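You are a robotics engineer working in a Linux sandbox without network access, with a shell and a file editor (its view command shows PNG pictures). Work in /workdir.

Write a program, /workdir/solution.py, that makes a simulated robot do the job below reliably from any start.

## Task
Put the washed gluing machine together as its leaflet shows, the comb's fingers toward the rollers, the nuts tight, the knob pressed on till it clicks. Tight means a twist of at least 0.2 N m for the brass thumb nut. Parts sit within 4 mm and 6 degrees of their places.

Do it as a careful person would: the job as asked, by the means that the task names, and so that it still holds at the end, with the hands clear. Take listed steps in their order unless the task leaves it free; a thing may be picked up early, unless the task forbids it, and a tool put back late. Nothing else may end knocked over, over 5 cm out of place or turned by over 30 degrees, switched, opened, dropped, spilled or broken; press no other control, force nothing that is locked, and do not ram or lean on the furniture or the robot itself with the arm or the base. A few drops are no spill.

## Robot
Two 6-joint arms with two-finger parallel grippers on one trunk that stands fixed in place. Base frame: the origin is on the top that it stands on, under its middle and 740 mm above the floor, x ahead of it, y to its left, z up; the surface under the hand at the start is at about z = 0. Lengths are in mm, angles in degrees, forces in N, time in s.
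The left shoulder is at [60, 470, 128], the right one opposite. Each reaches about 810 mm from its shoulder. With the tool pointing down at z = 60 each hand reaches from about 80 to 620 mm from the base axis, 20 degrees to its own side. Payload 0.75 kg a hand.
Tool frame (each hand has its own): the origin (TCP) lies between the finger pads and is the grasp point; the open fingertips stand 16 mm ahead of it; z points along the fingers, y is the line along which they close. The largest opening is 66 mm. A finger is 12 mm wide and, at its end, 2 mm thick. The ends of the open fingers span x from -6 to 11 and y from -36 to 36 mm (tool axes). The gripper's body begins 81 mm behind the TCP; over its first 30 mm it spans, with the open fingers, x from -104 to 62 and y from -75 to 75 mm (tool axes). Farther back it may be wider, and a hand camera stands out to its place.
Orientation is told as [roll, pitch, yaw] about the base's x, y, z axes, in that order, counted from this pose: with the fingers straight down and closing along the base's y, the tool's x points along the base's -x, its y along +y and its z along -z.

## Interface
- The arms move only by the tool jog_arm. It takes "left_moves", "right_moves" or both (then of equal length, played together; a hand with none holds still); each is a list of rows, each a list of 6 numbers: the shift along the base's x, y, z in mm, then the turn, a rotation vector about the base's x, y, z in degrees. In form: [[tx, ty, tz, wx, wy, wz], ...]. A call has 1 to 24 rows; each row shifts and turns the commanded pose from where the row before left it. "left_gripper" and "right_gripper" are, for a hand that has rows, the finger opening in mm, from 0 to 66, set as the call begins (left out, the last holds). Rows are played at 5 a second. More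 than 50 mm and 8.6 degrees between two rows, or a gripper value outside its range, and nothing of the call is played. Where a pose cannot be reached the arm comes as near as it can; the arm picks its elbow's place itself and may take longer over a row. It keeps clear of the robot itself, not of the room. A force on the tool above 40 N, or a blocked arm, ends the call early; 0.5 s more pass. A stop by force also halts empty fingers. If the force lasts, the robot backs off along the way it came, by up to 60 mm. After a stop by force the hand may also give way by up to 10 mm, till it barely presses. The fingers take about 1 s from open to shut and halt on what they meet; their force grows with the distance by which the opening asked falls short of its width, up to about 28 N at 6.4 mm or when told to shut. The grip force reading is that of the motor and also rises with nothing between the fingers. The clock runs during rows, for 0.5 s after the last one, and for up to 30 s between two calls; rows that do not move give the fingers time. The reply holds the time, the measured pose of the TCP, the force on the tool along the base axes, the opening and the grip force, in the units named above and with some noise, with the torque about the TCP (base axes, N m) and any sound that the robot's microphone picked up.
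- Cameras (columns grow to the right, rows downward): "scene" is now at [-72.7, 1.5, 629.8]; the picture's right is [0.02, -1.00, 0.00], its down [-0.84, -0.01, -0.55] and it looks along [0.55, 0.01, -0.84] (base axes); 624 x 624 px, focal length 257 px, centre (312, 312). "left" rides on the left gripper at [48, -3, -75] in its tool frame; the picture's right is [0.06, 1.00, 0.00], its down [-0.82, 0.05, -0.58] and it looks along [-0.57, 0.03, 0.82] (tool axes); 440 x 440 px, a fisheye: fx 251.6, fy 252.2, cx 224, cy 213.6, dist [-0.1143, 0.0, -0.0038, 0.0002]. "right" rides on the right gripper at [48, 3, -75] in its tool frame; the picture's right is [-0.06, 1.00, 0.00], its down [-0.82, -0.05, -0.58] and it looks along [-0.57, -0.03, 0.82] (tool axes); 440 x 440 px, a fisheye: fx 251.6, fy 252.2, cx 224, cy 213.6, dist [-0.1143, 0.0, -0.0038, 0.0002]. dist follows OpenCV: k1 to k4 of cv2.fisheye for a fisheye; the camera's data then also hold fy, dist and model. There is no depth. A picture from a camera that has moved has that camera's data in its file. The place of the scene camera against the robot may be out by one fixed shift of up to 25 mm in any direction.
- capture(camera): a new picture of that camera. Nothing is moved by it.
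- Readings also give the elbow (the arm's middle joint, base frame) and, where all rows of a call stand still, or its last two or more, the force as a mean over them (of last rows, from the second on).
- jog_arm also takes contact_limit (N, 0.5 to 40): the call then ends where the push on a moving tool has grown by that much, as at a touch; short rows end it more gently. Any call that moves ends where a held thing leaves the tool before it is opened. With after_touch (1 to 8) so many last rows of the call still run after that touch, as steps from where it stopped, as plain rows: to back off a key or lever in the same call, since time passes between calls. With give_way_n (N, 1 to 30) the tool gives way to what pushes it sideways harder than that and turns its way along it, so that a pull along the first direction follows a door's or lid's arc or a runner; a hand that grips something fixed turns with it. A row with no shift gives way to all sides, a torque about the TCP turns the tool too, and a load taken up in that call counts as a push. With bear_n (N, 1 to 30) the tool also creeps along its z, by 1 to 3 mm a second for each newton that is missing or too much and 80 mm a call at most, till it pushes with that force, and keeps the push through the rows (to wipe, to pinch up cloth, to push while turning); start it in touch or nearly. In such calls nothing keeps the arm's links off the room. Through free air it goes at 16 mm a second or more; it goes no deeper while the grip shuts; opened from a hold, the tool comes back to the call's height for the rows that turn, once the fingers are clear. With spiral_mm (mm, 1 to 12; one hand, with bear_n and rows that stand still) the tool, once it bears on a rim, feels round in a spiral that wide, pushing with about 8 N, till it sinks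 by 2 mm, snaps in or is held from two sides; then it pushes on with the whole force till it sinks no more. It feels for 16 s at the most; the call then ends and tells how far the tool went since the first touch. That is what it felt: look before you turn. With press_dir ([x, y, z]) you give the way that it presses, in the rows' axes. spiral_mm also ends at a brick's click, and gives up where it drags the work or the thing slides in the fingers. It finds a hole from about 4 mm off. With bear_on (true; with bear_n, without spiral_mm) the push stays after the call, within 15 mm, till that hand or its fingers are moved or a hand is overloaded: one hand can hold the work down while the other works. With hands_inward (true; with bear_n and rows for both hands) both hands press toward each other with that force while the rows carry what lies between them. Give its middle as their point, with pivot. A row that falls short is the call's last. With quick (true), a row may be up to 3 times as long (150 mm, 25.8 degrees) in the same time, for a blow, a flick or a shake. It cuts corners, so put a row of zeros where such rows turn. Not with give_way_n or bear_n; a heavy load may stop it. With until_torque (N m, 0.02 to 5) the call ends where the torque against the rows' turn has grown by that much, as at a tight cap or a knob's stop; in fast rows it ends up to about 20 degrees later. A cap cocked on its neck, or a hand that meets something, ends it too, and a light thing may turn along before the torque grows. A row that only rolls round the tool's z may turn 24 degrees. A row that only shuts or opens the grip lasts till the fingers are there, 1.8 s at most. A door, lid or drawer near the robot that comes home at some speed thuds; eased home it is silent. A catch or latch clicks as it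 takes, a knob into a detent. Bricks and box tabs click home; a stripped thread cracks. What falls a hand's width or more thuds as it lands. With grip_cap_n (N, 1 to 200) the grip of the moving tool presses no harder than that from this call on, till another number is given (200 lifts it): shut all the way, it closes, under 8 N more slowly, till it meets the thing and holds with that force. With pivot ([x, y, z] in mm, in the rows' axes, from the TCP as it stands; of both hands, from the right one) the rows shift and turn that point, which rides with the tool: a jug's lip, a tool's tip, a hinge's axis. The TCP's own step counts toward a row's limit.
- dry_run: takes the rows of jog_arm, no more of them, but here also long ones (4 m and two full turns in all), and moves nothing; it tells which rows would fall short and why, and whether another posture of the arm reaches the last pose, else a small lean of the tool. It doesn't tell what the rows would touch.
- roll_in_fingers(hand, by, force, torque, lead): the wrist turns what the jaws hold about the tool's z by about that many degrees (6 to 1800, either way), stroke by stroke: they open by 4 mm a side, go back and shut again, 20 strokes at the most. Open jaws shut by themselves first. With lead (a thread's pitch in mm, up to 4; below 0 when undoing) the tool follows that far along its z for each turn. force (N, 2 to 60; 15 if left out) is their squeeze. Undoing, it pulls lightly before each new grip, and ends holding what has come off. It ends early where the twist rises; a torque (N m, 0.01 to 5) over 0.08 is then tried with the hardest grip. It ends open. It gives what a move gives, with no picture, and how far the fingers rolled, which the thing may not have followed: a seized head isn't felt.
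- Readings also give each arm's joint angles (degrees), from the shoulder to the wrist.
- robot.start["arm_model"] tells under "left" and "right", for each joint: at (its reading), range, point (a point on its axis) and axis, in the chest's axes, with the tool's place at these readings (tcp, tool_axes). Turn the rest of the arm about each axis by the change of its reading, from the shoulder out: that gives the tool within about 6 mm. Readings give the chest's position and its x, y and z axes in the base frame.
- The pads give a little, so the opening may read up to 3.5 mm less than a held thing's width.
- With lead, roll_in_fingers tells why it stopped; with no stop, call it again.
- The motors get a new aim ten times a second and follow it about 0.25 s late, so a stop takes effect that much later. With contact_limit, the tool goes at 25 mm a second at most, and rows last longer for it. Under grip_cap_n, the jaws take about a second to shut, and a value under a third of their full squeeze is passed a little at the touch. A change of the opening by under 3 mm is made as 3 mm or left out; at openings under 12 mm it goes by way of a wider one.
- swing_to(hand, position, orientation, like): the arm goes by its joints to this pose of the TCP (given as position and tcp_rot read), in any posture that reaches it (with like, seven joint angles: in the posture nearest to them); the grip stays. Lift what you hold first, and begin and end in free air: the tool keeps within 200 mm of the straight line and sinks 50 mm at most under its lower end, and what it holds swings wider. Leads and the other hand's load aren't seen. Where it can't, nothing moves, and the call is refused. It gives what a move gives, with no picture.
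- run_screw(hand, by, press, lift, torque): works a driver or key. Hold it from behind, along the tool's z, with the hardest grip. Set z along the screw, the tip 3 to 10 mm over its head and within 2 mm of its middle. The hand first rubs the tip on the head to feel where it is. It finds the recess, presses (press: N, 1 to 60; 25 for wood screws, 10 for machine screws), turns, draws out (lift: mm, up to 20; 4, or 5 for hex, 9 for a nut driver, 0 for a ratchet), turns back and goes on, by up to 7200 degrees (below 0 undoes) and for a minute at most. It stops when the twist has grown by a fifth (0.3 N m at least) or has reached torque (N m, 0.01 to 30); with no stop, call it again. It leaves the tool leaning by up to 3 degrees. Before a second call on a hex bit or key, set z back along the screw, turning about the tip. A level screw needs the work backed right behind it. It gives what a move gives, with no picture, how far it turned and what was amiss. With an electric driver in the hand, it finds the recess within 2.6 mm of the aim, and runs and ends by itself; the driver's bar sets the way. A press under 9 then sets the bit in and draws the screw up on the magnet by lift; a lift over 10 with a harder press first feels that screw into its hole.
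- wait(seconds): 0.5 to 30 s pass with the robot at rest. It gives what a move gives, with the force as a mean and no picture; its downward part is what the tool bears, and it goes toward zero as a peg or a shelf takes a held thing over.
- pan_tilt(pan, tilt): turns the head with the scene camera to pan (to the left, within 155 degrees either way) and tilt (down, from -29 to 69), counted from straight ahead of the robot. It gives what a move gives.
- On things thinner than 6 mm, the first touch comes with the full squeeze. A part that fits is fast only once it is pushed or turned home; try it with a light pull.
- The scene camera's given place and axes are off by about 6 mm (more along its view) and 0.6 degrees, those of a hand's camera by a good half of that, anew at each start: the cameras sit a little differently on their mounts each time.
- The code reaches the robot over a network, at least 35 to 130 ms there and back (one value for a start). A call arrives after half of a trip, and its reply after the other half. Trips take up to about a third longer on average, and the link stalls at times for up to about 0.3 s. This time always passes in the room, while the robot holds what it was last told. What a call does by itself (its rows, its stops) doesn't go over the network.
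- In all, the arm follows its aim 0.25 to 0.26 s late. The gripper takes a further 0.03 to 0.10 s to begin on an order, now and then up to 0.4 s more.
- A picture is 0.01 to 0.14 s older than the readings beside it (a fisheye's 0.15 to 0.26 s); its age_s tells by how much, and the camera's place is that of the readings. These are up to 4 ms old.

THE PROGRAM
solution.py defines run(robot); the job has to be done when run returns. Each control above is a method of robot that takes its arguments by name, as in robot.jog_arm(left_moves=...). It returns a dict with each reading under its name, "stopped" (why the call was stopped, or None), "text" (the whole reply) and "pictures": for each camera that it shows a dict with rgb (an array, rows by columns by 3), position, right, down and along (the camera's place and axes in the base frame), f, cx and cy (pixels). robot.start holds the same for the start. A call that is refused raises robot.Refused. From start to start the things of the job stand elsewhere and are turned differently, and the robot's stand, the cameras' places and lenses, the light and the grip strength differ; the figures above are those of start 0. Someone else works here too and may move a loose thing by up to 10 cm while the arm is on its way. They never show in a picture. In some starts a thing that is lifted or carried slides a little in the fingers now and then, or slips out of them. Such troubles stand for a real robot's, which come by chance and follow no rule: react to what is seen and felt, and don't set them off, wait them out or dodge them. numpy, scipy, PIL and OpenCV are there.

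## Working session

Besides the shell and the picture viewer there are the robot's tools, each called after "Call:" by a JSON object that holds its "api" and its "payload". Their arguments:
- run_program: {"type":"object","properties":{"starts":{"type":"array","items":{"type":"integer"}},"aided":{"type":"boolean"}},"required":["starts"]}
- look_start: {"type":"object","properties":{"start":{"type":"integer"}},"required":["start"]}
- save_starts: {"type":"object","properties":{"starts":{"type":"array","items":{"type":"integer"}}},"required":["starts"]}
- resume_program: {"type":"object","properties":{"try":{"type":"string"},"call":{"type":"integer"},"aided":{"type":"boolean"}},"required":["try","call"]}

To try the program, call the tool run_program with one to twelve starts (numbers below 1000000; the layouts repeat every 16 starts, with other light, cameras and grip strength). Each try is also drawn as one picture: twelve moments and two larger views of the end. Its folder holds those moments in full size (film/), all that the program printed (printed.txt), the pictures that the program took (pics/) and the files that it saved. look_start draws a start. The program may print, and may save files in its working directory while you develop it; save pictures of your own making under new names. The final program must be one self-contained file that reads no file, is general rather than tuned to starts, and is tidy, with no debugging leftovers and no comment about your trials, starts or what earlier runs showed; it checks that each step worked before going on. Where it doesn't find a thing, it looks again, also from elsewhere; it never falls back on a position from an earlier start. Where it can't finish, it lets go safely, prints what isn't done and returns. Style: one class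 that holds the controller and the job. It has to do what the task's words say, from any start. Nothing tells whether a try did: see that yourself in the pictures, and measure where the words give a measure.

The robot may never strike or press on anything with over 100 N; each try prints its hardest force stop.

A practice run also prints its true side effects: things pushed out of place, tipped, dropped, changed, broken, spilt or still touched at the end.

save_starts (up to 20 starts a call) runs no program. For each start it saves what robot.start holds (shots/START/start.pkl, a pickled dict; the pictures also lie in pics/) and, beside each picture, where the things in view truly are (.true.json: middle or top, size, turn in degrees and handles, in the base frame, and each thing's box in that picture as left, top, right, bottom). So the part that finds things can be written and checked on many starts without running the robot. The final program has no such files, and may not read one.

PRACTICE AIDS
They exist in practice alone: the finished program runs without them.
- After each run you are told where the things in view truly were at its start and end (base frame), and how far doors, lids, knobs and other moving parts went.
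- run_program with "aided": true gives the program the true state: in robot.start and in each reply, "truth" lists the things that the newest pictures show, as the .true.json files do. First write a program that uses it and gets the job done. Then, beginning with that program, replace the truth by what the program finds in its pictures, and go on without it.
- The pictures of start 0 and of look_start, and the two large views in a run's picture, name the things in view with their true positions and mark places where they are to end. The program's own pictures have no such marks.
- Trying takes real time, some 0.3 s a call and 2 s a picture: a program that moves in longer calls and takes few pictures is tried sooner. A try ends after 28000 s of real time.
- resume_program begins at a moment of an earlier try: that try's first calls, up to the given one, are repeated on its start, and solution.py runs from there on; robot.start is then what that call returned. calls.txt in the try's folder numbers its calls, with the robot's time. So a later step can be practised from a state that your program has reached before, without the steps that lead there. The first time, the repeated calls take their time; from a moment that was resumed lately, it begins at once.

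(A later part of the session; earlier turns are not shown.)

```bash
cd /workdir; sed -n 561,1080p solution.py
```

```text
    """
    places = pixels(view, points)
    slopes = np.stack([pixels(view, points + 0.05 * axis) - places for axis in AXES], 2) / 0.05
    along = np.einsum("nij,nj->ni", slopes, tangents)
    scale = norm(along) + 1e-9
    along /= scale[:, None]
    normal = np.c_[-along[:, 1], along[:, 0]]
    offsets = np.arange(-reach - 1, reach + 1.01, 0.5)
    spots = places[:, None] + offsets[:, None] * normal[:, None]
    profile = sum(cv2.remap(view.light, (spots + k * along[:, None]).astype(np.float32), None,
                            cv2.INTER_CUBIC, borderMode=cv2.BORDER_REPLICATE) for k in (-1, 0, 1)) / 3
    change = profile[:, 2:] - profile[:, :-2]
    size = norm(change)
    before, here, after = size[:, :-2], size[:, 1:-1], size[:, 2:]
    peak = (here > before) & (here >= after)
    found = offsets[2:-2] + 0.25 * (before - after) / np.minimum(before - 2 * here + after, -1e-6)
    root = 16 * np.maximum(profile, 1) ** (0.5 / GAMMA)
    return (found * peak, norm(root[:, 3:-1] - root[:, 1:-3]) * peak * np.sign(change.sum(2))[:, 1:-1],
            np.einsum("ni,nij->nj", normal, slopes), scale)


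def solve_edges(found, strength, slopes, weight, stiffness, offset, reach):
    """The small pose change that lays edges on nearby steps, and what the steps tell about it."""
    step = np.zeros(6)
    for width in np.geomspace(0.6 * reach, max(0.2 * reach, 0.6), 6):
        share = strength * np.exp(-0.5 * ((found - (slopes @ step)[:, None]) / width) ** 2)
        total = share.sum(1)
        trust = weight * total / (total + 0.15) / max(width, 1) ** 2
        information = slopes.T @ (slopes * trust[:, None])
        pull = slopes.T @ (trust * (share * found).sum(1) / (total + 1e-9))
        step = np.linalg.solve(information + stiffness, pull - stiffness @ offset)
    hits = (strength * np.exp(-0.5 * ((found - (slopes @ step)[:, None]) / 0.8) ** 2)).max(1)
    return step, information, hits


def in_sight(view, shape, place, others=()):
    """World points and tangents of those edges of a shape that the picture should show."""
    eye = carry(inverse(place), view.pose[:3, 3])
    points, tangents = outline(shape, eye)
    keep = sample(view.free, project(view, carry(place, points)))
    keep &= norm(np.cross(tangents, unit(points - eye))) > 0.25
    keep[keep] = ~hidden(shape, eye, points[keep])
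    points, tangents = carry(place, points[keep]), tangents[keep] @ place[:3, :3].T
    for other, where in others:
        back = inverse(where)
        keep = ~hidden(other, carry(back, view.pose[:3, 3]), carry(back, points), 0)
        points, tangents = points[keep], tangents[keep]
    return points, tangents


def fit_edges(view, shape, guess, doubt, others=(), reaches=(6, 4, 2.5), start=None):
    """Refine a shape's world pose, given with this covariance, on the edges in the picture."""
    fit = Record(pose=guess if start is None else start, score=0, length=0)
    stiffness, turn = np.linalg.inv(doubt), view.pose[:3, :3]
    for reach in reaches:
        points, tangents = in_sight(view, shape, fit.pose, others)
        if len(points) < 8:
            return Record(pose=guess, score=0, length=0)
        found, size, slopes, scale = edge_peaks(
            view, carry(inverse(view.pose), points), tangents @ turn, reach)
        slopes = slopes @ turn.T
        slopes = np.c_[slopes, np.radians(np.cross(points - fit.pose[:3, 3], slopes))]
        weight = np.minimum(scale * shape.step / 2.5, 1)
        step, fit.information, hits = solve_edges(
            found, size ** 2 / (size ** 2 + 64), slopes, weight / 2, stiffness,
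            between(guess, fit.pose), reach)
        fit.pose, fit.length = moved(fit.pose, step), weight.sum()
        fit.score = hits @ weight / fit.length
    return fit


def fit_fingers(view, mount, gap):
    """The camera's true pose in the tool, from the outline of the open, empty fingers."""
    corners = ((8.67, 0, 15.2), (-0.96, 0, 15.2), (-20.4, 5.4, -38), (8.67, 2.1, 15.2), (16.9, 20.2, -26))
    a, b, c, d, e = np.array(corners) + (0, gap / 2, 0)
    points, tangents = map(np.vstack, zip(line(a, b, 1.2), line(b, c, 2), line(e, d, 1.6)))
    points = np.vstack((points, points * (1, -1, 1)))
    tangents = np.vstack((tangents, tangents * (-1, 1, -1)))
    stiffness, tool = np.linalg.inv(spread((5, 5, 5, 0.1, 0.1, 0.1))), inverse(mount)
    for reach in (24, 14, 8, 4, 2.5):
        seen = carry(tool, points)
        found, size, slopes, _ = edge_peaks(view, seen, tangents @ tool[:3, :3].T, reach)
        size = np.maximum(size, 0)
        step, _, _ = solve_edges(
            found, size ** 2 / (size ** 2 + 225), np.c_[slopes, np.radians(np.cross(seen, slopes))],
            1, stiffness, between(np.eye(4), tool @ mount), reach)
        tool = twist(step) @ tool
    return inverse(tool)


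def blobs(mask, least):
    """The connected patches of a mask that have at least so many pixels, largest first."""
    _, labels, stats, _ = cv2.connectedComponentsWithStats(mask.astype(np.uint8))
    areas = stats[1:, cv2.CC_STAT_AREA]
    return [labels == k + 1 for k in np.argsort(-areas) if areas[k] >= least]


def middle(mask):
    return np.argwhere(mask).mean(0)[::-1]


def edge_match(view, shape, place, radius, others=()):
    """How well a shape's edges lie on the picture's, for each shift of up to so many pixels."""
    points, tangents = in_sight(view, shape, place, others)
    places = project(view, points)
    along = project(view, points + 0.1 * tangents) - places
    direction = np.rint(np.arctan2(along[:, 0], -along[:, 1]) * 8 / np.pi).astype(int) % 8
    if getattr(view, "padded", None) is None:
        view.padded = np.pad((view.edges - 0.25) * view.free, ((0, 0), (MARGIN, MARGIN), (MARGIN, MARGIN)))
    windows = np.lib.stride_tricks.sliding_window_view(view.padded, (2 * radius + 1,) * 2, (1, 2))
    columns, rows = np.rint(places).astype(int).T + MARGIN - radius
    weight = np.float32(np.minimum(norm(along) * 10 * shape.step, 2.5))
    return np.tensordot(weight, windows[direction, rows, columns], 1)


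def best_shift(scores):
    row, column = np.unravel_index(scores.argmax(), scores.shape)
    return np.array((column, row)) - len(scores) // 2, scores[row, column]


def shifted(view, place, shift, level=False):
    """A pose moved so that it shows these pixels further on: round the camera, or on its level."""
    spot = project(view, place[:3, 3])
    if level:
        return rigid(place[:3, :3], on_level(view, spot + shift, place[2, 3]))
    turn = np.degrees(np.cross(rays(view, spot), rays(view, spot + shift)))
    return view.pose @ twist(np.r_[0, 0, 0, turn]) @ inverse(view.pose) @ place


def find_frame(view, guess, doubt):
    """The frame's pose in this view when it is only roughly known."""
    starts = []
    for yaw, height in itertools.product(range(-9, 10, 3), (0, -12, 12)):
        start = lifted(guess @ pose(yaw=yaw), height)
        shift, score = best_shift(edge_match(view, FRAME, start, 45))
        starts.append((score, shifted(view, start, shift)))
    starts.sort(key=lambda pair: -pair[0])
    return max((fit_edges(view, FRAME, guess, doubt, (), (9, 6, 4, 2.5), start) for _, start in starts[:6]),
               key=lambda fit: fit.score)


# ---------------------------------------------------------------------------------- finding parts

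def seeds(view, kind, centre, radius):
    """Places and headings where, seen from above, a patch has the colour and the size of a kind."""
    def box(image, size):
        return cv2.boxFilter(image, -1, tuple(int(side / cell) | 1 for side in size[::-1]),
                             normalize=False, borderType=cv2.BORDER_CONSTANT)

    cell, plan = 2, np.array(kind.plan)
    half = int((radius + plan.max() / 2) / cell) + 8
    rows, columns = (np.indices((2 * half + 1,) * 2) - half) * cell
    points = np.stack((rows + centre[0], columns + centre[1], 0 * rows + kind.rests[0][2, 3]), -1)
    top = sample(EVIDENCE[kind.coats[0][0]][view.rest], project(view, points))
    best, heading = np.full(top.shape, -1.), np.zeros(top.shape)
    near, far = np.maximum(plan, 24) + 12, np.maximum(plan, 24) + 24
    inner, gap, outer = (box(np.ones((201, 201)), size)[100, 100] for size in (plan, near, far))
    for yaw in np.arange(0, 180, max(45 * plan.min() / plan.max(), 2)):
        turn = cv2.getRotationMatrix2D((half, half), -yaw, 1)
        turned = cv2.warpAffine(top, turn, top.shape)
        alike = np.maximum(turned, 0)
        score = box(turned, plan) / inner - (box(alike, far) - box(alike, near)) / (outer - gap)
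        score = cv2.warpAffine(score, turn, top.shape, flags=cv2.INTER_LINEAR | cv2.WARP_INVERSE_MAP)
        heading[score > best] = yaw
        best = np.maximum(best, score)
    best[np.hypot(rows, columns) > radius] = -1
    found = []
    while best.max() > 0.2 and len(found) < kind.count + 3:
        peak = np.unravel_index(best.argmax(), best.shape)
        found.append((points[peak], heading[peak]))
        offsets = (points - points[peak]) @ spin(2, heading[peak])
        best[(np.abs(offsets[..., :2]) < 0.3 * plan + 16).all(-1)] = -1
    return found


def tint_match(view, kind, place, radius):
    """How much a part's silhouette covers of its colours, for each shift of up to so many pixels."""
    seen, total = inverse(view.pose) @ place, 0
    for colour, pieces in kind.coats:
        pieces = [pixels(view, carry(seen, piece)) for piece in pieces]
        low, high = np.vstack(pieces).min(0).astype(int) - 1, np.vstack(pieces).max(0).astype(int) + 2
        mask = fill((high - low)[::-1], [piece - low for piece in pieces])
        tints = cv2.warpAffine(view.rest, np.c_[np.eye(2), radius - low], high - low + 2 * radius,
                               flags=cv2.INTER_NEAREST)
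        total += cv2.matchTemplate(EVIDENCE[colour][tints], np.float32(mask), cv2.TM_CCORR)
    return total


def tilt(kind, place, other):
    """By what angle a part stands differently in two poses, whatever its heading."""
    ups = np.array([place[2, :3] @ turn[:3, :3] for turn in kind.turns])
    if kind.axis is None:
        return math.degrees(math.acos(np.clip((ups @ other[2, :3]).max(), -1, 1)))
    slopes = np.arccos(np.clip(np.r_[other[2, kind.axis], ups[:, kind.axis]], -1, 1))
    return math.degrees(np.abs(slopes[1:] - slopes[0]).min())


def floor(view, point):
    """The height of what is under a point: the frame's foot or the table."""
    return FOOT[2] * (np.abs(carry(inverse(view.machine), point)[:2]) < FOOT[:2]).all()


def at_rest(view, kind, place):
    """Whether a part lies as it was laid out, or flat on the floor, and not on some other thing."""
    height = place[2, 3] - floor(view, place[:3, 3])
    return any(abs(height - rest[2, 3]) < kind.play[0] + 2 and tilt(kind, place, rest) < 3 + 2 * max(kind.play[1:])
               for rest in kind.rests + kind.falls)


def rest_doubt(view, kind, place, shift=4, turn=6, most=10):
    height, roll, pitch = np.minimum(kind.play if at_rest(view, kind, place) else (6, 10, 10), most)
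    return spread((shift, shift, height, roll, pitch, turn), spin(2, heading_of(place)))


def heading_of(place):
    x, y = place[:2, 1] if abs(place[2, 1]) < 0.7 else place[:2, 0]
    return math.degrees(math.atan2(-x, y))


def blades_shown(view, place):
    """The share of a comb's brass blades that shows where it should."""
    points = np.array(list(itertools.product((5, 8, 12, 16, 20, 23), np.add.outer(BLADES, (-2, 2)).flat, (1, 3))))
    points = points[~hidden(COMB.shape, carry(inverse(place), view.pose[:3, 3]), points, 0.01)]
    tints = sample(view.tints, project(view, carry(place, points)))
    return np.isin(tints, (YELLOW, WOOD)).sum() / (np.count_nonzero(tints) + 8)


def wrong_way_round(view, place):
    """Whether a nut's face in view belies its pose, by showing a hub or by showing none."""
    facing = unit(carry(inverse(place), view.pose[:3, 3]))[2]
    place = place @ pose(z=3, roll=180) if facing > 0 else place
    hub = fit_edges(view, HUB, place, spread((0.5, 0.5, 0.5, 0.1, 0.1, 0.1)), (), (2.5,))
    return abs(facing) > 0.5 and (hub.score > 0.26) == (facing > 0)


def judge(view, kind, fit):
    """Rate a fitted part: its merit against rivals for the same pixels, and its quality by itself."""
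    fit.kind, fit.mask = kind, silhouette(view, kind.shape, fit.pose)
    scale = view.focal[0] / norm(fit.pose[:3, 3] - view.pose[:3, 3])
    near, far = (cv2.dilate(np.uint8(fit.mask), disc(int(k + k * scale))) > 0 for k in (2, 4))
    inner, ring = (EVIDENCE[kind.coats[0][0]][view.tints[mask & view.open]] for mask in (fit.mask, far & ~near))
    cloud, total = carry(fit.pose, kind.cloud), tint_match(view, kind, fit.pose, 0).item()
    framed, lowest = np.mean(sample(view.open | view.covered, project(view, cloud))), cloud[:, 2].min()
    fit.shown, fit.inner = len(inner) / max(fit.mask.sum(), 1) * framed, total / (len(inner) + 1)
    fit.merit = ((fit.score - 0.3) * fit.length + total / (4 + 4 * scale)) * np.clip(1.25 + lowest / 20, 0.5, 1)
    fit.quality = fit.score + min(fit.inner, 0.9) - np.maximum(ring, 0).sum() / (len(ring) + 1)
    if kind is COMB and blades_shown(view, fit.pose) < 0.36:
        fit.quality -= 0.3
    if kind is NUT and wrong_way_round(view, fit.pose):
        fit.merit *= 0.6
    if not at_rest(view, kind, fit.pose):
        fit.merit *= 0.85
        fit.quality -= 0.1 + max(lowest - 18, 0) / max(kind.plan)
    fit.scale = scale
    return fit


def slid(view, kind, place, reach, others):
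    """A part's pose slid on its level, by up to so many mm, to where it suits the view best; and how well."""
    radius = min(int(view.focal[0] / norm(place[:3, 3] - view.pose[:3, 3]) * reach) + 2, MARGIN)
    shift, score = best_shift(edge_match(view, kind.shape, place, radius, others)
                              + tint_match(view, kind, place, radius) / 4)
    return shifted(view, place, shift, level=True), score


def track(view, kind, place, others):
    """The fit of a part that was last seen in this pose."""
    start, _ = slid(view, kind, place, 6, others)
    return judge(view, kind, fit_edges(view, kind.shape, start, rest_doubt(view, kind, start, 3, 4, 3), others))


def match(view, kind, rests, point, yaw, others):
    """The best fit of a kind of part near a seed, in one of these rests."""
    length, fits = max(kind.plan), []
    for rest in rests:
        rest = lifted(rest, floor(view, point))
        spot = on_level(view, project(view, point), rest[2, 3]) if length < 100 else point
        swings = range(0, 180, 15) if length < 50 else (-3, 0, 3)
        if kind.axis is not None and abs(rest[2, kind.axis]) > 0.9:
            swings = (0,)
        alike = any(np.allclose(rest @ turn, pose(yaw=180) @ rest) for turn in kind.turns)
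        for end in (0,) if alike else (0, 180):
            starts = [slid(view, kind, pose(*spot[:2], yaw=yaw + swing + end) @ rest, 5 + length / 9, others)
                      for swing in swings]
            for start, _ in sorted(starts, key=lambda pair: -pair[1])[:1 + (len(starts) > 3)]:
                fit = fit_edges(view, kind.shape, start, rest_doubt(view, kind, start), others,
                                (6, 4, 3, 2.5) if length > 100 else (4, 3, 2.5))
                fits.append(judge(view, kind, fit))
    return max(fits, key=lambda fit: fit.merit)


def propped(view, fit, others):
    """Improve the fit of a part that may have come to lie on other things, higher up or aslant."""
    kind, wide = fit.kind, spread((6, 6, 10, 10, 10, 6))
    for _ in range(5 * (fit.score < 0.6 and fit.quality > 0.5)):
        fits = [fit]
        for rise, slope, lean, yaw in ((0, 0, 0, 0), (15, 0, 0, 0), (35, 0, 0, 0), (8, 12, 0, 0), (8, -12, 0, 0),
                                       (0, 0, 25, 0), (0, 0, -25, 0), (0, 0, 0, 7), (0, 0, 0, -7), (0, 0, 0, 180)):
            start = moved(fit.pose @ pose(yaw=yaw), np.r_[0, 0, 0, spin(2, heading_of(fit.pose)) @ (slope, lean, 0)])
            start[:3, 3] = on_level(view, project(view, start[:3, 3]), start[2, 3] + rise)
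            start, _ = slid(view, kind, start, 5 + max(kind.plan) / 9, others)
            fits.append(judge(view, kind, fit_edges(view, kind.shape, start, wide, others, (8, 6, 4, 2.5))))
        fit = max(fits, key=lambda other: other.merit)
        if fit.merit < 1.01 * fits[0].merit:
            break
    return fit


def clash(first, second, fallen):
    """Whether two fits claim the same pixels.  A fallen part may lie on one of another colour."""
    colours = {fit.kind.coats[0][0].replace("mirror", "pale") for fit in (first, second)}
    if len(colours) > 1 and {first.kind.name, second.kind.name} & fallen:
        return False
    return (first.mask & second.mask).sum() > 0.4 * min(first.mask.sum(), second.mask.sum())


def find_parts(view, kinds, centre, radius, others, fallen, known=()):
    """The parts that a view shows round a place: known ones, and any of these kinds.

    The other things are the frame and what is fitted to it.  Parts of the kinds that have fallen may
    lie in any way, also on the frame's foot or on another part.
    """
    frame, *fitted = (silhouette(view, shape, place, 2) for shape, place in others)
    if fallen:
        frame = (silhouette(view, SIDE_PLATES, view.machine, 2) & (view.tints == RED)
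                 | silhouette(view, LABEL, view.machine, 2))
    view.covered = np.any([frame, view.walled] + fitted, 0)
    view.open = view.free & ~view.covered
    view.rest = np.uint8(view.tints * view.open)
    fits = [track(view, part.kind, part.pose, others) for part in known]
    for kind in kinds:
        rests = kind.rests
        if kind.name in fallen:
            rests = [lifted(rest, height) for rest in rests + kind.falls for height in (0, 9)]
        matches = [match(view, kind, rests, *seed, others) for seed in seeds(view, kind, centre, radius)]
        fits += [propped(view, fit, others) for fit in matches] if kind.name in fallen else matches
    found = []
    for fit in sorted(fits, key=lambda fit: -fit.merit):
        sunk = inside(FRAME, carry(inverse(view.machine) @ lifted(fit.pose, 3), fit.kind.cloud)).mean()
        if fit.quality > 1 and fit.shown > 0.5 and sunk < 0.1 and not any(clash(fit, other, fallen) for other in found):
            found.append(fit)
    return found


def bore_shown(view, place):
    """Whether the knob's face in view bears out its pose (1) or the reverse (-1); 0 if no face shows."""
    eye = carry(inverse(place), view.pose[:3, 3])
    if abs(eye[1]) - 14 < 0.2 * norm(eye):
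        return 0
    end, bright = np.sign(eye[1]), view.rgb.sum(2) + 10
    rings = [np.vstack([circle((1, 0, 0, 0, 0, radius), 14 * end, 16)[0] for radius in radii])
             for radii in ((1, 2.5, 4), (9, 12, 15))]
    hub, rim = (np.median(sample(bright, project(view, carry(place, ring)))) for ring in rings)
    return end if hub < 0.8 * rim else -end


def stub_shown(view, place):
    """How much better the brass roller's stub shows where its pose has it than at the other end."""
    ends = place, place @ pose(yaw=180)
    fits = [fit_edges(view, STUB, end, spread((1, 1, 1, 0.1, 0.1, 0.1)), [(BRASS.shape, other)], (2.5,))
            for end, other in (ends, ends[::-1])]
    return sum(sign * (fit.score - 0.33) * min(fit.length / 12, 1) for sign, fit in zip(SIDES, fits))


def fit_held(view, kind, grasp, width, others):
    """How a part sits in the fingers, which may have let it slide or swing since it sat so."""
    def refine(slip):
        guess = view.tool @ pose(*TIP) @ slip @ pose(*-TIP) @ grasp
        lever = np.eye(6)
        lever[:3, 3:] = np.radians(np.cross(AXES, carry(view.tool, TIP) - guess[:3, 3]))
        fit = fit_edges(view, kind.shape, guess, lever @ doubt @ lever.T, others)
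        fit.merit = fit.score + (0.8 * (blades_shown(view, fit.pose) - 0.7) if kind is COMB else 0)
        return fit

    doubt = spread((2, 0.8, 2, 1 if width > 10 else 4, 4, 1), view.tool[:3, :3])
    fit = refine(np.eye(4))
    if fit.length > 30 and fit.merit < 0.62:
        swings = range(-60, 61, 12) if kind is NUT else range(-12, 13, 6) if kind is COMB else range(-24, 25, 12)
        fits = [refine(pose(x, 0, z, pitch=swing)) for x, z, swing in itertools.product((-5, 0, 5), (-5, 0, 5), swings)]
        fit = max([fit] + [other for other in fits if other.length > 0.7 * fit.length
                           and other.merit > max(fit.merit, 0.45) + 0.1], key=lambda other: other.merit)
    return nearest(kind, inverse(view.tool) @ fit.pose, grasp) if fit.score > 0.35 else grasp, fit


def colour_shown(view, kind, place, others):
    """How much of a part's colour there is where other things leave it in sight, from -1 to 1."""
    colour, pieces = kind.coats[0]
    points = carry(place, np.vstack([piece.mean(0) + share * (piece - piece.mean(0))
                                     for piece in pieces for share in (0.2, 0.4, 0.6, 0.75, 0.85)]))
    for other, where in others:
        back = inverse(where)
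        points = points[~hidden(other, carry(back, view.pose[:3, 3]), carry(back, points), 0)]
    tints = sample(view.tints, project(view, points))
    return EVIDENCE[colour][tints].sum() / (np.count_nonzero(tints) + 2)


def fit_seated(view, step, place, others):
    """Where a part truly is that should sit at this place; None if it isn't seen there."""
    fits = [fit_edges(view, step.kind.shape, moved(place, np.r_[short * step.back, 0, 0, 0]),
                      spread((1, 2, 3, 2, 2, 1)), others) for short in (0, 6, 12, 18)]
    for fit in fits:
        fit.colour = colour_shown(view, step.kind, fit.pose, others)
        fit.merit = (fit.score + fit.colour / 2 + 0.15 * (fit is fits[0])) * (fit.length > 0.7 * fits[0].length)
    fit = max(fits, key=lambda fit: fit.merit)
    return nearest(step.kind, fit.pose, place) if fit.merit > 0.52 else None

# ---------------------------------------------------------------------------------- the table

MAP_CORNER, MAP_SIZE = np.array((-320, -900)), (1150, 1750)  # maps have one cell per mm
SPAN = 440  # how far to the left of the frame its parts may lie
FEET = (  # the robot halts a hand this near to a level disc of this middle and radius
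    (75, (60, 470, 50), 43), (75, (60, -470, 50), 43), (32, (0, 0, 20), 28))
RING = np.array(  # the corners of a way round the machine
    [(x * s, y * s, 0) for s in SIDES for x, y in ((-125, 145), (0, 175), (125, 145))])
PARKED = {"left": pose(350, 440, 280) @ DOWN, "right": pose(340, -400, 280) @ DOWN}


def cells(points):
    """Map pixels (column, row) under world points."""
    return (points[..., :2] - MAP_CORNER)[..., ::-1]


def below(heights, points):
    rows, columns = np.clip(points[..., :2] - MAP_CORNER + 0.5, 0, np.subtract(MAP_SIZE, 1)).astype(int).T
    return heights[rows, columns].T


def stamp(heights, shape, place):
    """Raise a height map to the top of a shape."""
    for piece in shape.pieces:
        points = carry(place, piece)
        low = np.maximum(cells(points).min(0).astype(int) - 1, 0)
        high = cells(points).max(0).astype(int) + 3
        patch = heights[low[1]:high[1], low[0]:high[0]]
        if patch.size:
            mask = fill(patch.shape, [cells(points) - low])
            patch[mask] = np.maximum(patch[mask], points[:, 2].max())


def wall_distance(unknown, bare, machine):
    """Map of the distance to what is tall: the leaflet, the walls, the mast and all that lies unseen.

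    Beside the robot's own body, where the cameras see little, the walls are taken to run straight on.
    """
    own = np.zeros(MAP_SIZE, np.uint8)
    cv2.circle(own, cells(machine[:3, 3]).astype(int), 170, 1, -1)
    unknown = cv2.morphologyEx(np.uint8(unknown), cv2.MORPH_CLOSE, np.ones((61, 61)))
    unknown[bare | (own > 0)] = 0
    unknown[:210 - MAP_CORNER[0]] = unknown[210 - MAP_CORNER[0]]
    unknown = cv2.morphologyEx(unknown, cv2.MORPH_OPEN, np.ones((41, 41)))
    labels = cv2.connectedComponents(unknown)[1]
    tall = np.uint8(np.isin(labels, np.r_[labels[-1], labels[:, 0], labels[:, -1]]) & (unknown > 0))
    cv2.line(tall, cells(np.zeros(2)).astype(int), cells(np.array((-90, 0))).astype(int), 1, 50)
    return sum(sign * cv2.distanceTransform(mask, cv2.DIST_L2, 5) for sign, mask in ((1, 1 - tall), (-1, tall)))


def on_table(points, walls):
    """Whether a part with these points can be one of ours: off the walls and off the robot's feet."""
    middle = points.mean(0)[:2]
    return bool(below(walls, middle) > 12 and middle[0] > -30 and norm(middle) > 55
                and all(norm(middle - foot[:2]) > 115 for foot in SHOULDERS.values()))


def off_feet(point):
    """The level way out from the foot that a point is beside; zero if there is none."""
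    outs = [((point - middle) * (1, 1, 0), near + radius) for near, middle, radius in FEET]
    return sum(unit(out) * (norm(out) < width + 22) for out, width in outs)


def fine(path):
    """Joint angles at short steps along a path."""
    return np.vstack([np.linspace(a, b, int(np.abs(b - a).max() / 1.5) + 2) for a, b in zip(path, path[1:])])


def raised(hand, q, points, height, radii=(0, 600)):
    """A posture with the tool's points lifted toward a height, and the wrist within a span from the shoulder."""
    tool = forward(hand, q)
    tool = lifted(tool, max(height - carry(tool, points)[:, 2].min() - TIP[2], 0))
    *out, up = tool[:3, 3] - HAND * tool[:3, 2] - SHOULDERS[hand]
    radius = min(np.clip(norm(out), *radii), math.sqrt(max(598 ** 2 - up ** 2, 1)))
    tool[:2, 3] += np.array(out) * (radius / norm(out) - 1)
    return confined(joints(hand, tool), JOINT_RANGE)


def room(hand, q, points, heights, walls):
    """How far an arm, and these points of its tool, keep from the heights, the walls and its foot."""
    elbow, wrist, tool = limbs(hand, q)
    corners = carry(pose(*SHOULDERS[hand], yaw=q[0]), 300 * spin(1, q[1] - 11.3)[:, 2] + UPPER_CORNERS)
    points = carry(tool, points)
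    return min((points[:, 2] - below(heights, points)).min(),
               below(walls, np.vstack((points, corners))).min() - 10,
               below(walls, np.linspace(elbow, wrist, 5)).min() - 32,
               norm(points[:, :2] - SHOULDERS[hand][:2]).min() - 85)


# ---------------------------------------------------------------------------------- grasps

DETOUR = 14  # the cost of setting a part down on its way


def holds(kind):
    """Every way to hold a kind of part: its pose in the tool, its width there, what speaks against it,
    and how far the hand has to draw back for its fingertips to be clear."""
    if kind.holds is None:
        kind.holds = []
        pad = NUT_PAD if kind is NUT else TIP
        for way, side, angle in itertools.product(kind.grips, SIDES, range(0, 360, 9)):
            along = twist(np.r_[0, 0, 0, way.closing * angle])[:3, :3] @ (X if way.closing[2] else -Z)
            axes = np.column_stack((np.cross(side * way.closing, along), side * way.closing, along))
            tool = rigid(axes, way.point + way.bite * along - axes @ pad)
            if not inside(kind.shape, carry(tool, hand_points(way.width + 6))).any():
                points = carry(inverse(tool), kind.shape.points) - TIP
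                depths = -points[(np.abs(points[:, 0]) < 8) & (np.abs(points[:, 1]) > way.width / 2 - 2), 2]
                kind.holds.append(Record(grasp=inverse(tool), width=way.width, cost=way.cost,
                                         clear=min(depths.max(initial=11) + 5, 34)))
    return kind.holds


def backed(tool, distance):
    return tool @ pose(z=-distance)
```

```bash
cd /workdir; sed -n 1081,1600p solution.py
```

```text
def righted(kind, place):
    """The pose in which a part is gripped: the closing fingers turn a leaning comb part way upright."""
    lean = math.degrees(math.atan2(-place[2, 0], place[2, 2]))
    if kind is not COMB or abs(lean) > 65:
        return place
    return place @ pose(z=4, pitch=-np.clip(lean, -22, 22)) @ pose(z=-4)


def stance_cost(hand, tool, gap, site):
    """How poor a tool pose is for taking or leaving a part, with its way in; infinite if it is barred."""
    points, terrain, way = hand_points(gap), site.terrain, [joints(hand, tool)]
    if not in_range(way[0]) or room(hand, way[0], points, terrain.tight, terrain.walls) < 1.5:
        return np.inf
    way += [joints(hand, backed(tool, distance)) for distance in (6, 14, 26, 50)]
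    gate, hover = (joints(hand, lifted(tool, height)) for height in site.heights)
    if not all(map(in_range, way + [hover])):
        return np.inf
    if room(hand, joints(hand, lifted(tool, -site.sink)), HAND_BODY, terrain.tight, terrain.walls) < 1.5:
        return np.inf
    cost = lean_cost(tool) + max(45 - gate[2], 0) ** 2 / 40 + (gate[5] / site.twist) ** 2
    cost += max(crowding(hand, q, points, terrain.errors[hand]) for q in way[::3])
    cost += 8 * sum(np.allclose(other[:3], tool[:3], 0, (0.6, 0.6, 0.3, 20)) for other in terrain.tried)
    cost += max(10 - room(hand, hover, points, terrain.tight, terrain.walls), 0) / 2
    for heights, penalty in ((terrain.wide, 1), (terrain.fair, 4), (terrain.tight, np.inf)):
        least = min(room(hand, q, points, heights, terrain.walls) for q in way)
        if least > 1.5:
            return cost + max(5 - least, 0) / 2
        cost += penalty
    return cost


def crowding(hand, q, points, errors):
    """What speaks against a posture near the mast, or near a foot, which the robot shuns by its own readings."""
    read = carry(forward(hand, 2 * q - flexed(q, errors)), points)
    spare = min(np.hypot(np.maximum(norm(read[:, :2] - (x, y)) - radius, 0), read[:, 2] - z).min() - near
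                for near, (x, y, z), radius in FEET)
    if spare < -5 or norm(carry(forward(hand, q), HAND_BODY)[:, :2]).min() < 58:
        return np.inf
    return 2 * max(12 - spare, 0)


def lean_cost(tool):
    return (1 + tool[2, 2]) * 30 + tool[2, 1] ** 2 * 40


def make_site(kind, place, spare, terrain, lean=(0, 57), heights=(0, 60), sink=0, shunned=None):
    """A pose in which a part may be taken or left, with this much spare opening and lean of the tool.

    The hand has to work at two heights above it too, and its body needs room to sink so far.
    A shunned hand is used there only if the other cannot well be.
    """
    place = lifted(place, max(-carry(place, kind.cloud)[:, 2].min(), 0))
    places = np.array([place @ turn for turn in kind.turns])
    most, least = np.cos(np.radians(lean))
    tools = [sorted((tool for tool in places @ inverse(hold.grasp) if least < -tool[2, 2] <= most + 1e-6),
                    key=lean_cost) for hold in holds(kind)]
    return Record(kind=kind, place=place, spare=spare, terrain=terrain, heights=heights, sink=sink, tools=tools,
                  twist=40 if kind is NUT and lean[1] < 10 else 200, shunned=shunned, known={},
                  bounds=np.array([lean_cost(options[0]) if options else np.inf for options in tools]))


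def best_stance(site, hand, k):
    """Cost and tool pose of the best way for a hand to be at a site in one of the holds."""
    if (hand, k) not in site.known:
        best, gap = (np.inf, None), min(holds(site.kind)[k].width + site.spare, 66)
        for tool in site.tools[k]:
            if lean_cost(tool) < best[0] - 0.01:
                best = min(best, (stance_cost(hand, tool, gap, site), tool), key=lambda pair: pair[0])
        site.known[hand, k] = best[0] + (DETOUR + 10) * (hand == site.shunned), best[1]
    return site.known[hand, k]


def plan_move(start, end, limit=np.inf):
    """The best way to carry a part from one site to another without letting go; its cost may be infinite."""
    best = Record(cost=limit, hand=None)
    bounds = start.bounds + end.bounds + [hold.cost for hold in holds(start.kind)]
    for k, hand in itertools.product(np.argsort(bounds), SHOULDERS):
        if bounds[k] >= best.cost:
            break
        hold, (first, pick) = holds(start.kind)[k], best_stance(start, hand, k)
        if hold.cost + first + end.bounds[k] < best.cost:
            second, place = best_stance(end, hand, k)
            if (cost := hold.cost + first + second) < best.cost:
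                best = Record(cost=cost, hand=hand, hold=hold, pick=pick, place=place @ hold.grasp, end=end)
    return best if best.hand else Record(cost=np.inf)


def stopovers(start, rest):
    """Sites on the bare table for a part in this rest: between the arms, and near where it lies."""
    kind, terrain = start.kind, start.terrain
    spots = np.stack(np.meshgrid(np.arange(100, 560, 10), np.arange(-450, 450, 10)), -1).reshape(-1, 2)
    size = max(kind.plan) / 2
    spare = below(terrain.space, spots) - min(size, 25)
    usable = (spare > 14) & (below(terrain.walls, spots) > size + 70)
    reach = np.max([norm(spots - shoulder[:2]) for shoulder in SHOULDERS.values()], 0)
    for costs in [reach] * 4 + [norm(spots - start.place[:2, 3]) / 2] * 3:
        spot = spots[np.where(usable, costs - 3 * np.minimum(spare, size + 25), np.inf).argmin()]
        if not usable.any():
            break
        usable &= norm(spots - spot) > 60
        for yaw in (0,) if kind.axis and abs(rest[2, kind.axis]) > 0.9 else range(0, 360, 30):
            place = pose(*spot, yaw=yaw) @ rest
            if below(terrain.space, carry(place, kind.cloud)).min() > 14:
                yield make_site(kind, place, 12, terrain)


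def plan_direct(start, goal):
    """The move straight to a seat.  Only the comb shows which way round it is while it lies on its side."""
    upright = start.kind is COMB or tilt(start.kind, start.place, goal.place) < 60
    return plan_move(start, goal) if upright else Record(cost=np.inf)


def plan_route(start, goal):
    """The first move of the best way to a goal: straight there, or by a stop on the table."""
    def off(place):
        return tilt(start.kind, place, goal.place)

    best = plan_direct(start, goal)
    for rest in sorted(start.kind.stands, key=off):
        if best.cost <= DETOUR + 10 or off(rest) > max(off(start.place) - 20, 6):
            break
        for site in stopovers(start, rest):
            onward = plan_move(site, goal, best.cost - DETOUR).cost if off(rest) < 6 else 1.6 * off(rest)
            first = plan_move(start, site, best.cost - DETOUR - onward) if onward < best.cost else best
            if first.cost + DETOUR + onward < best.cost:
                best, best.cost = first, first.cost + DETOUR + onward
    return best


def plan_shunt(start, goal):
    """The move of a part that lies hemmed in to a place from which there is a way to its goal."""
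    rest = min(start.kind.stands + start.kind.falls, key=lambda rest: tilt(start.kind, start.place, rest))
    sites = sorted(stopovers(start, rest), key=lambda site: -below(start.terrain.walls, site.place[:3, 3]) // 60)
    moves = (move for site in sites if (move := plan_move(start, site)).cost < np.inf)
    return next((move for move in itertools.islice(moves, 12) if plan_route(move.end, goal).cost < np.inf),
                Record(cost=np.inf))


def plan_return(hand, kind, grasp, gap, home):
    """Where to leave a part that is held so: at the site it came from if the hand can, else on the table."""
    homes = [] if off_feet(home.place[:3, 3]).any() else [home]
    for site in itertools.chain(homes, *(stopovers(home, rest) for rest in kind.stands)):
        tools = [site.place @ turn @ inverse(grasp) for turn in kind.turns]
        cost, tool = min(((stance_cost(hand, tool, gap, site), tool) for tool in tools if tool[2, 2] < -0.5),
                         key=lambda pair: pair[0], default=(np.inf, None))
        if cost < np.inf:
            return tool @ grasp
    return home.place


def nearest(kind, place, like):
    """Of the poses that leave a part just as it lies, the one turned most like another."""
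    place = min((place @ turn for turn in kind.turns), key=lambda other: norm(between(other, like)[3:]))
    if kind.axis is not None:
        place = place @ rigid(spin(kind.axis, between(place, like)[3:] @ place[:3, kind.axis]))
    return place


def gap_between(kind, first, second):
    """The farthest that a point of a part moves from one pose to another."""
    return norm(carry(first, kind.cloud) - carry(second, kind.cloud)).max()


class Assembler:
    """The controller of both arms and the job that they do."""

    def __init__(self, robot):
        self.robot, self.reading = robot, robot.start
        self.arms = [Record(hand=hand, span=slice(3 + 18 * k, 21 + 18 * k), held=None, grasp=None, width=54,
                            slack=np.zeros(6), trim=np.zeros(6), idle=[0.1], parked=False)
                     for k, hand in enumerate(("right", "left"))]
        # What is unknown: the frame's x, y and yaw, then for each arm its joints' offsets, their
        # give under weight and its camera's place.
        self.errors = np.zeros(39)
        self.doubt = np.diag(np.square(np.r_[25, 25, 3, np.tile(
            (1, 1, 1, 3, 3, 3.5, 0, .3, .3, .4, .4, 0, .5, .5, .9, .3, .3, .3), 2)]))
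        self.loose, self.fitted, self.failures, self.tried, self.fallen = [], [], [], [], set()
        self.seen, self.bare, self.pale, self.clutter = np.zeros((4, *MAP_SIZE), bool)
        self.walls, self.worker, self.focus, self.clicked = None, None, np.zeros(3), False
        for arm in self.arms:
            arm.aim = self.motors(arm)
            arm.given = inverse(forward(arm.hand, arm.aim)) @ make_view(robot.start["pictures"][arm.hand]).pose

    # ------------------------------------------------------------------ where the arms are

    def motors(self, arm):
        read = self.reading
        return joints(arm.hand, pose(*read[arm.hand + "_position"], *read[arm.hand + "_tcp_rot"]) @ DOWN)

    def angles(self, arm):
        return flexed(self.motors(arm), self.errors[arm.span]) + arm.trim

    def tool(self, arm):
        return forward(arm.hand, self.angles(arm))

    def gap(self, arm):
        return self.reading[arm.hand + "_finger_gap"]

    def by_distance(self, point):
        return sorted(self.arms, key=lambda arm: norm(point - SHOULDERS[arm.hand]))

    def machine(self, errors=None):
        x, y, yaw = (self.errors if errors is None else errors)[:3]
        return pose(x, y, yaw=yaw)

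    # ------------------------------------------------------------------ moving

    def play(self, arm, aims, gap=None, halts=(), **options):
        """Send the arm's motors through these joint aims, one to a row.  Any stop but the halts is a setback."""
        aims = [confined(aim, AIM_RANGE) for aim in aims]
        if np.abs(np.diff([arm.aim] + aims, axis=0)).max() > 40:
            raise Setback(f"the {arm.hand} arm is at the end of its reach")
        if gap is not None:
            options[arm.hand + "_gripper"] = float(np.clip(gap, 0, 66))
        arm.parked = False
        while aims:
            batch = [arm.aim]
            while aims and len(batch) + len(more := list(in_rows(arm.hand, batch[-1], aims[0]))) <= 25:
                batch, aims = batch + more, aims[1:]
            rows = [between(forward(arm.hand, a), forward(arm.hand, b)).tolist() for a, b in zip(batch, batch[1:])]
            try:
                self.reading = self.robot.jog_arm(**{arm.hand + "_moves": rows}, **options)
            except self.robot.Refused as refusal:
                raise Setback(f"a move was refused: {refusal}") from refusal
            for aim in batch[1:]:
                arm.aim, arm.slack = aim, np.clip(arm.slack + aim - arm.aim, -FRICTION, FRICTION)
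            stopped = self.reading["stopped"] or ""
            self.clicked |= any(sound in str(self.reading.get("heard")) for sound in ("click", "snap"))
            if stopped or any(word in self.reading["text"] for word in ("pose is now the measured", "out of reach")):
                self.anchor(arm)
            if arm.held and gap is None and ("left the tool" in stopped or self.gap(arm) < 0.9 * arm.width - 4):
                kind, arm.held, self.focus = arm.held, None, self.carried(arm)[:3, 3]
                self.fallen.add(kind.name)
                raise Setback(f"the {kind.name} slipped out of the {arm.hand} hand")
            if "meet the robot's body" in self.reading["text"]:
                stopped = "it would meet the robot's body"
            if stopped and not any(halt in stopped for halt in halts):
                raise Setback(f"the {arm.hand} arm was halted: {stopped}")

    def anchor(self, arm):
        """After a stop the robot takes the measured pose for its command."""
        arm.aim, arm.slack = self.motors(arm), np.zeros(6)

    def follow(self, arm, path, pace=30, rest=1, **options):
        """From free air, move through true joint angles at a pace in mm to a row, allowing for friction."""
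        path = np.array([self.angles(arm), *path])
        dense = np.vstack([np.linspace(a, b, 12) for a, b in zip(path, path[1:])])
        tools = [forward(arm.hand, q) for q in dense]
        steps = np.array([between(a, b) for a, b in zip(tools, tools[1:])])
        effort = np.maximum(norm(steps[:, :3]) / pace, norm(steps[:, 3:]) / 6.5)
        effort = np.r_[0, np.cumsum(np.maximum(effort, np.abs(np.diff(dense, axis=0)).max(1) / 9))]
        count = int(effort[-1]) + 1 + 2 * (effort[-1] > 1.5)
        speed = np.minimum(np.minimum(np.arange(count), np.arange(count)[::-1]) / 3 + 1 / 3, 1)
        aims, last, slack = [], path[0], arm.slack
        stray = (arm.aim - arm.trim - self.motors(arm))[2]  # large for a stretched elbow, and fades as it bends
        for done in np.cumsum(speed) / speed.sum() * effort[-1]:
            q = np.array([np.interp(done, effort, column) for column in dense.T])
            last, slack = q, np.clip(slack + 4 * (q - last), -FRICTION, FRICTION)
            faded = (stray - np.clip(stray, -2, 2)) * max(1 - (arm.aim[2] - stray / 2) / max(q[2], 1), 0)
            aims.append(q - path[0] + arm.aim - arm.slack + slack - faded * BENDING)
        self.play(arm, aims + aims[-1:] * rest, **options)

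    def glide(self, arm, goal, pace=12, **options):
        """Move the tool along a straight line."""
        start = self.tool(arm)
        step = between(start, goal)
        shares = np.linspace(0, 1, int(norm(step[:3]) / 15) + 2)[1:]
        self.follow(arm, [joints(arm.hand, moved(start, step * share)) for share in shares], pace, **options)

    def trace(self, arm, offsets, **options):
        """Take the command, unturned, through these offsets from where it is."""
        command = forward(arm.hand, arm.aim)
        self.play(arm, [joints(arm.hand, rigid(command[:3, :3], command[:3, 3] + offset))
                        for offset in offsets], **options)

    def shift(self, arm, offset, pace=5, **options):
        count = int(norm(offset) / pace) + 1
        self.trace(arm, np.outer(np.arange(1, count + 1) / count, offset), **options)

    def lift(self, arm, height):
        self.shift(arm, height * Z + 0.8 * min(height, 60) * off_feet(carry(self.tool(arm), TIP)), 8)

    def line_up(self, arm, goal, point, back, within=0.6):
        """Bring a point of the tool to where a pose has it, ready to go on straight against 'back'.

        Each try comes in by the same loop, which takes up the joints' slack in the same way, so
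        that what it misses by can be made good in the next.
        """
        out = unit((goal[:3, 3] - SHOULDERS[arm.hand]) * (1, 1, 0))
        aside = 6 * np.cross(Z, out) - 7 * out
        loop = np.outer((12, 12, 12, 12, 8, 4, 0), back) + np.outer((0, 1, 1, 0, 0, 0, 0), aside)
        for attempt in range(5):
            miss = carry(goal, point) - carry(self.tool(arm), point)
            turn = between(self.tool(arm), goal)[3:]
            if attempt and norm(np.cross(miss, back)) < within + 0.1 * attempt and abs(miss @ back) < 2.5:
                break
            if norm(miss) > 25:
                raise Setback(f"the {arm.hand} arm does not get to where it is sent")
            command = forward(arm.hand, arm.aim)
            if attempt == 1 and norm(turn) > 0.7:
                swing = carry(moved(command, np.r_[0, 0, 0, turn]), point) - carry(command, point)
                command = moved(command, np.r_[-swing, turn])
            self.play(arm, [joints(arm.hand, moved(command, np.r_[miss + offset, 0, 0, 0])) for offset in loop])

    def roll(self, arm, angle, pace=22, **options):
        """Turn the last joint alone, to this angle."""
        turn = angle - arm.aim[5]
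        self.play(arm, list(np.linspace(arm.aim, np.r_[arm.aim[:5], angle], int(abs(turn) / pace) + 2)[1:]), **options)

    def fingers(self, arm, gap, **options):
        self.play(arm, [arm.aim] * 2, gap, **options)

    # ------------------------------------------------------------------ keeping clear

    def standing(self):
        """Shapes and poses of the frame and of what has been fitted to it."""
        return [(FRAME, self.machine())] + [(part.kind.shape, self.machine() @ part.seat) for part in self.fitted]

    def terrain(self, skip=None):
        """Height maps of all that stands on the table: with a tight, a fair and a wide margin."""
        heights = np.float32(14 * cv2.morphologyEx(np.uint8(self.clutter), cv2.MORPH_OPEN, np.ones((9, 9))))
        for shape, place in self.standing() + [(p.kind.shape, p.pose) for p in self.loose if p is not skip]:
            stamp(heights, shape, place)
        tight, fair, wide = (cv2.dilate(heights, disc(margin)) for margin in (2, 6, 12))
        bare = cv2.morphologyEx(np.uint8(self.bare), cv2.MORPH_CLOSE, np.ones((15, 15)))
        bare[:, int(self.machine()[1, 3] + SPAN - 40 - MAP_CORNER[1]):] = 0
        space = cv2.distanceTransform(np.uint8(bare & (heights == 0) & (self.walls > 70)), cv2.DIST_L2, 5)
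        return Record(tight=tight, fair=fair, wide=wide, walls=self.walls, space=space, tried=self.tried,
                      errors={arm.hand: self.errors[arm.span] for arm in self.arms})

    def clearance(self, points):
        """How far these points are above what stands near them."""
        return (points[:, 2] - below(self.terrain().wide, points)).min()

    def body(self, arm, gap=None):
        """Points of the gripper and of what it holds, in tool axes."""
        points = hand_points(self.gap(arm) if gap is None else gap)
        if arm.held:
            points = np.vstack((points, carry(arm.grasp, arm.held.cloud)))
        return points

    def routes(self, arm, start, goal):
        """Outlines of ways to a pose.  A small part goes round the open machine rather than across it."""
        def beside(corner):
            offset = carry(self.machine(), corner) - (goal @ arm.grasp)[:3, 3]
            return np.r_[joints(arm.hand, pose(*offset[:2]) @ goal)[:5], end[5]]

        end = joints(arm.hand, goal)
        aheads = np.outer((0, 0.3), (end - start) * (1, 0, 0, 0, 0, 1))
        routes = [Record(stops=(start + ahead, end - ahead), share=share, radii=radii, cost=0) for ahead, share, radii
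                  in itertools.product(aheads, (1, 0.35), ((0, 600), (300, 460), (370, 370), (290, 290)))]
        if not arm.held or max(arm.held.plan) > 100:
            return routes
        ring = np.array([beside(corner) for corner in RING])
        routes += [Record(stops=np.roll(ring[::way], first, 0)[:count], share=1, radii=(0, 600))
                   for count, way, first in itertools.product((1, 2, 3, 4), SIDES, range(len(ring))) if count + way]
        for route in routes:
            path = [start, *(raised(arm.hand, q, TIP[None], 0, route.radii) for q in route.stops), end]
            track = np.array([(inverse(self.machine()) @ forward(arm.hand, q) @ arm.grasp)[:2, 3] for q in fine(path)])
            route.cost = norm(np.diff(track, axis=0)) @ (0.15 + 2 * (np.abs(track[1:]) < (85, 120)).all(1))
        return sorted(routes, key=lambda route: route.cost)

    def find_way(self, arm, goal, gap=None):
        """A path of joint angles through free air to a pose, over whatever lies in between; or None."""
        def rooms(path, heights):
            return np.array([room(arm.hand, q, points, heights, terrain.walls) for q in fine(path)])

        terrain = self.terrain()
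        points = np.vstack([self.body(arm, g) for g in {self.gap(arm), self.gap(arm) if gap is None else gap}])
        start, end = self.angles(arm), joints(arm.hand, goal)
        ends = [rooms((q, q), terrain.wide)[0] for q in (start, end)]
        best = np.inf, None
        for route, height in itertools.product(self.routes(arm, start, goal), (0, 100, 170, 210, 260)):
            if route.cost > best[0]:
                break
            first, last = (raised(arm.hand, q, points, route.share * height) for q in (start, end))
            path = [start, first, *(raised(arm.hand, q, points, height, route.radii) for q in route.stops), last, end]
            lack = np.maximum(18 - rooms(path, terrain.wide), 0)
            if (cost := lack @ lack + height / 2 + route.cost) < best[0]:
                margins = rooms(path, terrain.tight)
                if margins.min() >= min(0, margins[0] - 3):
                    best = cost, path[1:]
            if best[1] and lack.max() <= max(18 - min(ends), 0) < 12:
                break
        return best[1]

    def travel(self, arm, goal, gap=None, path=None):
        """Take the tool to a pose, with the other arm out of the way."""
        for other in self.arms:
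            if other is not arm and goal is not PARKED[arm.hand]:
                self.park(other)
        path = path or self.find_way(arm, goal, gap)
        if path is None:
            raise Setback(f"no free way for the {arm.hand} arm")
        self.follow(arm, path, 24 if arm.held else 34, rest=2, gap=gap)
        arm.trim = np.zeros(6)

    def park(self, arm):
        if not arm.parked:
            self.travel(arm, PARKED[arm.hand])
            arm.parked = True

    # ------------------------------------------------------------------ looking

    def camera(self, arm, errors, motors):
        mount = arm.mount @ twist(errors[arm.span][12:])
        return forward(arm.hand, flexed(motors, errors[arm.span])) @ mount

    def look(self, arm, lost=False):
        """A hand camera's view.  Where the frame shows in it, it also teaches the calibration."""
        mount = arm.mount @ twist(self.errors[arm.span][12:])
        view = make_view(self.robot.capture(camera=arm.hand)["pictures"][arm.hand], (mount, self.gap(arm)), arm.mat)
        motors = joints(arm.hand, view.pose @ inverse(arm.given))
        view.pose = self.camera(arm, self.errors, motors)
        others = self.standing()[1:] + [(part.kind.shape, part.pose) for part in self.loose]
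        if arm.held:
            others.append((arm.held.shape, view.pose @ inverse(mount) @ arm.grasp))

        def apparent(errors):
            return view.pose @ inverse(self.camera(arm, errors, motors)) @ self.machine(errors)

        machine = self.machine()
        slopes = np.zeros((6, len(self.errors)))
        for k in np.r_[0:3, arm.span]:
            slopes[:, k] = between(machine, apparent(self.errors + 0.01 * np.eye(len(self.errors))[k])) / 0.01
        jitter = slopes[:, arm.span][:, 12:] * (0.5, 0.5, 0.5, 0.12, 0.12, 0.12)
        doubt = slopes @ self.doubt @ slopes.T + jitter @ jitter.T
        fit = fit_edges(view, FRAME, machine, doubt, others, (9, 6, 4, 2.5))
        if lost and fit.score < 0.6:
            fit = find_frame(view, machine, doubt)
        view.sees_frame = fit.length > 60 and fit.score > 0.45
        if view.sees_frame:
            gain = self.doubt @ slopes.T @ np.linalg.inv(doubt)
            left = np.linalg.inv(fit.information / 2 + np.linalg.inv(doubt))
            self.errors = self.errors + gain @ between(machine, fit.pose)
            self.doubt = self.doubt - gain @ (doubt - left) @ gain.T
            view.pose = self.machine() @ inverse(fit.pose) @ view.pose
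        view.machine = self.machine()
        view.tool = view.pose @ inverse(arm.mount @ twist(self.errors[arm.span][12:]))
        arm.trim = joints(arm.hand, view.tool) - flexed(motors, self.errors[arm.span])
        return view

    def look_at(self, arm, point, distance, yaw=0, pitch=0, lost=False):
        """View a point from about this distance, with the hand turned as nearly so as can be."""
        terrain, points = self.terrain(), self.body(arm, 66)
        sight = arm.mount[:3, 3] + distance * spin(1, -13)[:, 2]
        out = point - SHOULDERS[arm.hand]
        lean = np.r_[unit(out[:2]) @ spin(2, -90)[:2, :2].T, 0]
        for tilt, turn in sorted(itertools.product((0, 12, 24, 36, 48, -12, -24, -36), range(-180, 180, 30)),
                                 key=lambda pair: abs(pair[0]) + abs(pair[1]) / 3):
            tool = twist(np.r_[0, 0, 0, lean * tilt]) @ pose(pitch=pitch, yaw=yaw + turn) @ DOWN
            tool[:3, 3] = point - tool[:3, :3] @ sight
            q = joints(arm.hand, tool)
            if in_range(q) and room(arm.hand, q, points, terrain.wide, terrain.walls) > 20:
                path = self.find_way(arm, tool, 66)
                if path is not None:
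                    self.travel(arm, tool, 66, path)
                    return self.look(arm, lost)
        return None

    def chart(self, view, parts=None):
        """Note where a view shows the bare table, walls, and things other than these parts."""
        rows, columns = np.indices(np.array(MAP_SIZE) // 2) * 2 + 0.5
        points = np.stack((rows + MAP_CORNER[0], columns + MAP_CORNER[1], 0 * rows), -1)
        places, slant = project(view, points), norm(points - view.pose[:3, 3]) / view.pose[2, 3]

        def charted(mask, most=2.2):
            return np.kron(sample(mask, places) & (slant < most), np.ones((2, 2), bool))

        green = np.any([view.free & False] + blobs(view.tints == MAT, 400), 0)
        self.seen |= charted(view.tints > BURNT)
        self.bare |= charted(green)
        self.pale |= charted(np.isin(view.tints, (PALE, DIM)))
        self.walls = wall_distance(self.pale & ~self.bare | ~self.seen, self.bare, self.machine())
        if parts is not None:
            known = np.any([silhouette(view, shape, place, 4) for shape, place in self.standing() + parts], 0)
            self.clutter &= ~charted(view.tints == MAT)
            self.clutter |= charted((view.tints > MAT) & ~known, 1.25)

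    def scan(self, view, centre, radius, kinds=KINDS):
        """Bring the list of loose parts up to date round a place.  Gives what this view shows there."""
        def rank(part):
            return (part.quality - 0.7) * part.shown * math.sqrt(part.scale)

        middle_y = self.machine()[1, 3]
        view.walled = below(self.walls, on_level(view, np.indices(view.free.shape[::-1]).T, 0)) < 0
        known = [part for part in self.loose if norm(part.pose[:2, 3] - centre[:2]) < radius]
        fits = [fit for fit in find_parts(view, kinds, centre, radius, self.standing(), self.fallen, known)
                if on_table(carry(fit.pose, fit.kind.cloud), self.walls) and fit.pose[1, 3] < middle_y + SPAN]
        news = list(fits)
        for part in list(self.loose):
            now = judge(view, part.kind, Record(pose=part.pose, score=0, length=0))
            rivals = [fit for fit in news if clash(fit, now, self.fallen) or fit.kind is part.kind
                      and norm(fit.pose[:3, 3] - part.pose[:3, 3]) < 0.5 * min(fit.kind.plan) + 10]
            gone = now.shown > 0.7 and now.inner < -0.35 and norm(part.pose[:2, 3] - centre[:2]) < radius
            if gone or any(rank(fit) > 0.8 * rank(part) for fit in rivals):
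                self.loose = [other for other in self.loose if other is not part]
            else:
                news = [fit for fit in news if not any(fit is rival for rival in rivals)]
        self.loose += news
        self.chart(view, [(part.kind.shape, part.pose) for part in self.loose + fits])
        return fits

    def survey(self, distance=290, yaw=0, kinds=KINDS):
        """Look the table over for loose parts."""
        middle_y = self.machine()[1, 3]
        ticks = np.arange(0, 640, 30), np.arange(-600, middle_y + SPAN - 20, 30), 10.
        spots = np.stack(np.meshgrid(*ticks), -1).reshape(-1, 3)
        inward = np.abs(carry(inverse(self.machine()), spots)[:, :2]) - (60, 110)
        spots = spots[[on_table(spot[None], self.walls) for spot in spots] & (inward > 0).any(1)]
        for arm in self.arms[::-1]:
            while True:
                mine = spots[(spots[:, 1] > middle_y + 60) == (arm.hand == "left")]
                crowd = (np.abs(mine[:, None] - spots) < (0.3 * distance, 0.5 * distance, 1)).all(2).sum(1)
                if not len(mine) or crowd.max() < 3:
                    break
                point = mine[crowd.argmax()]
                view = self.look_at(arm, point, distance, yaw)
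```

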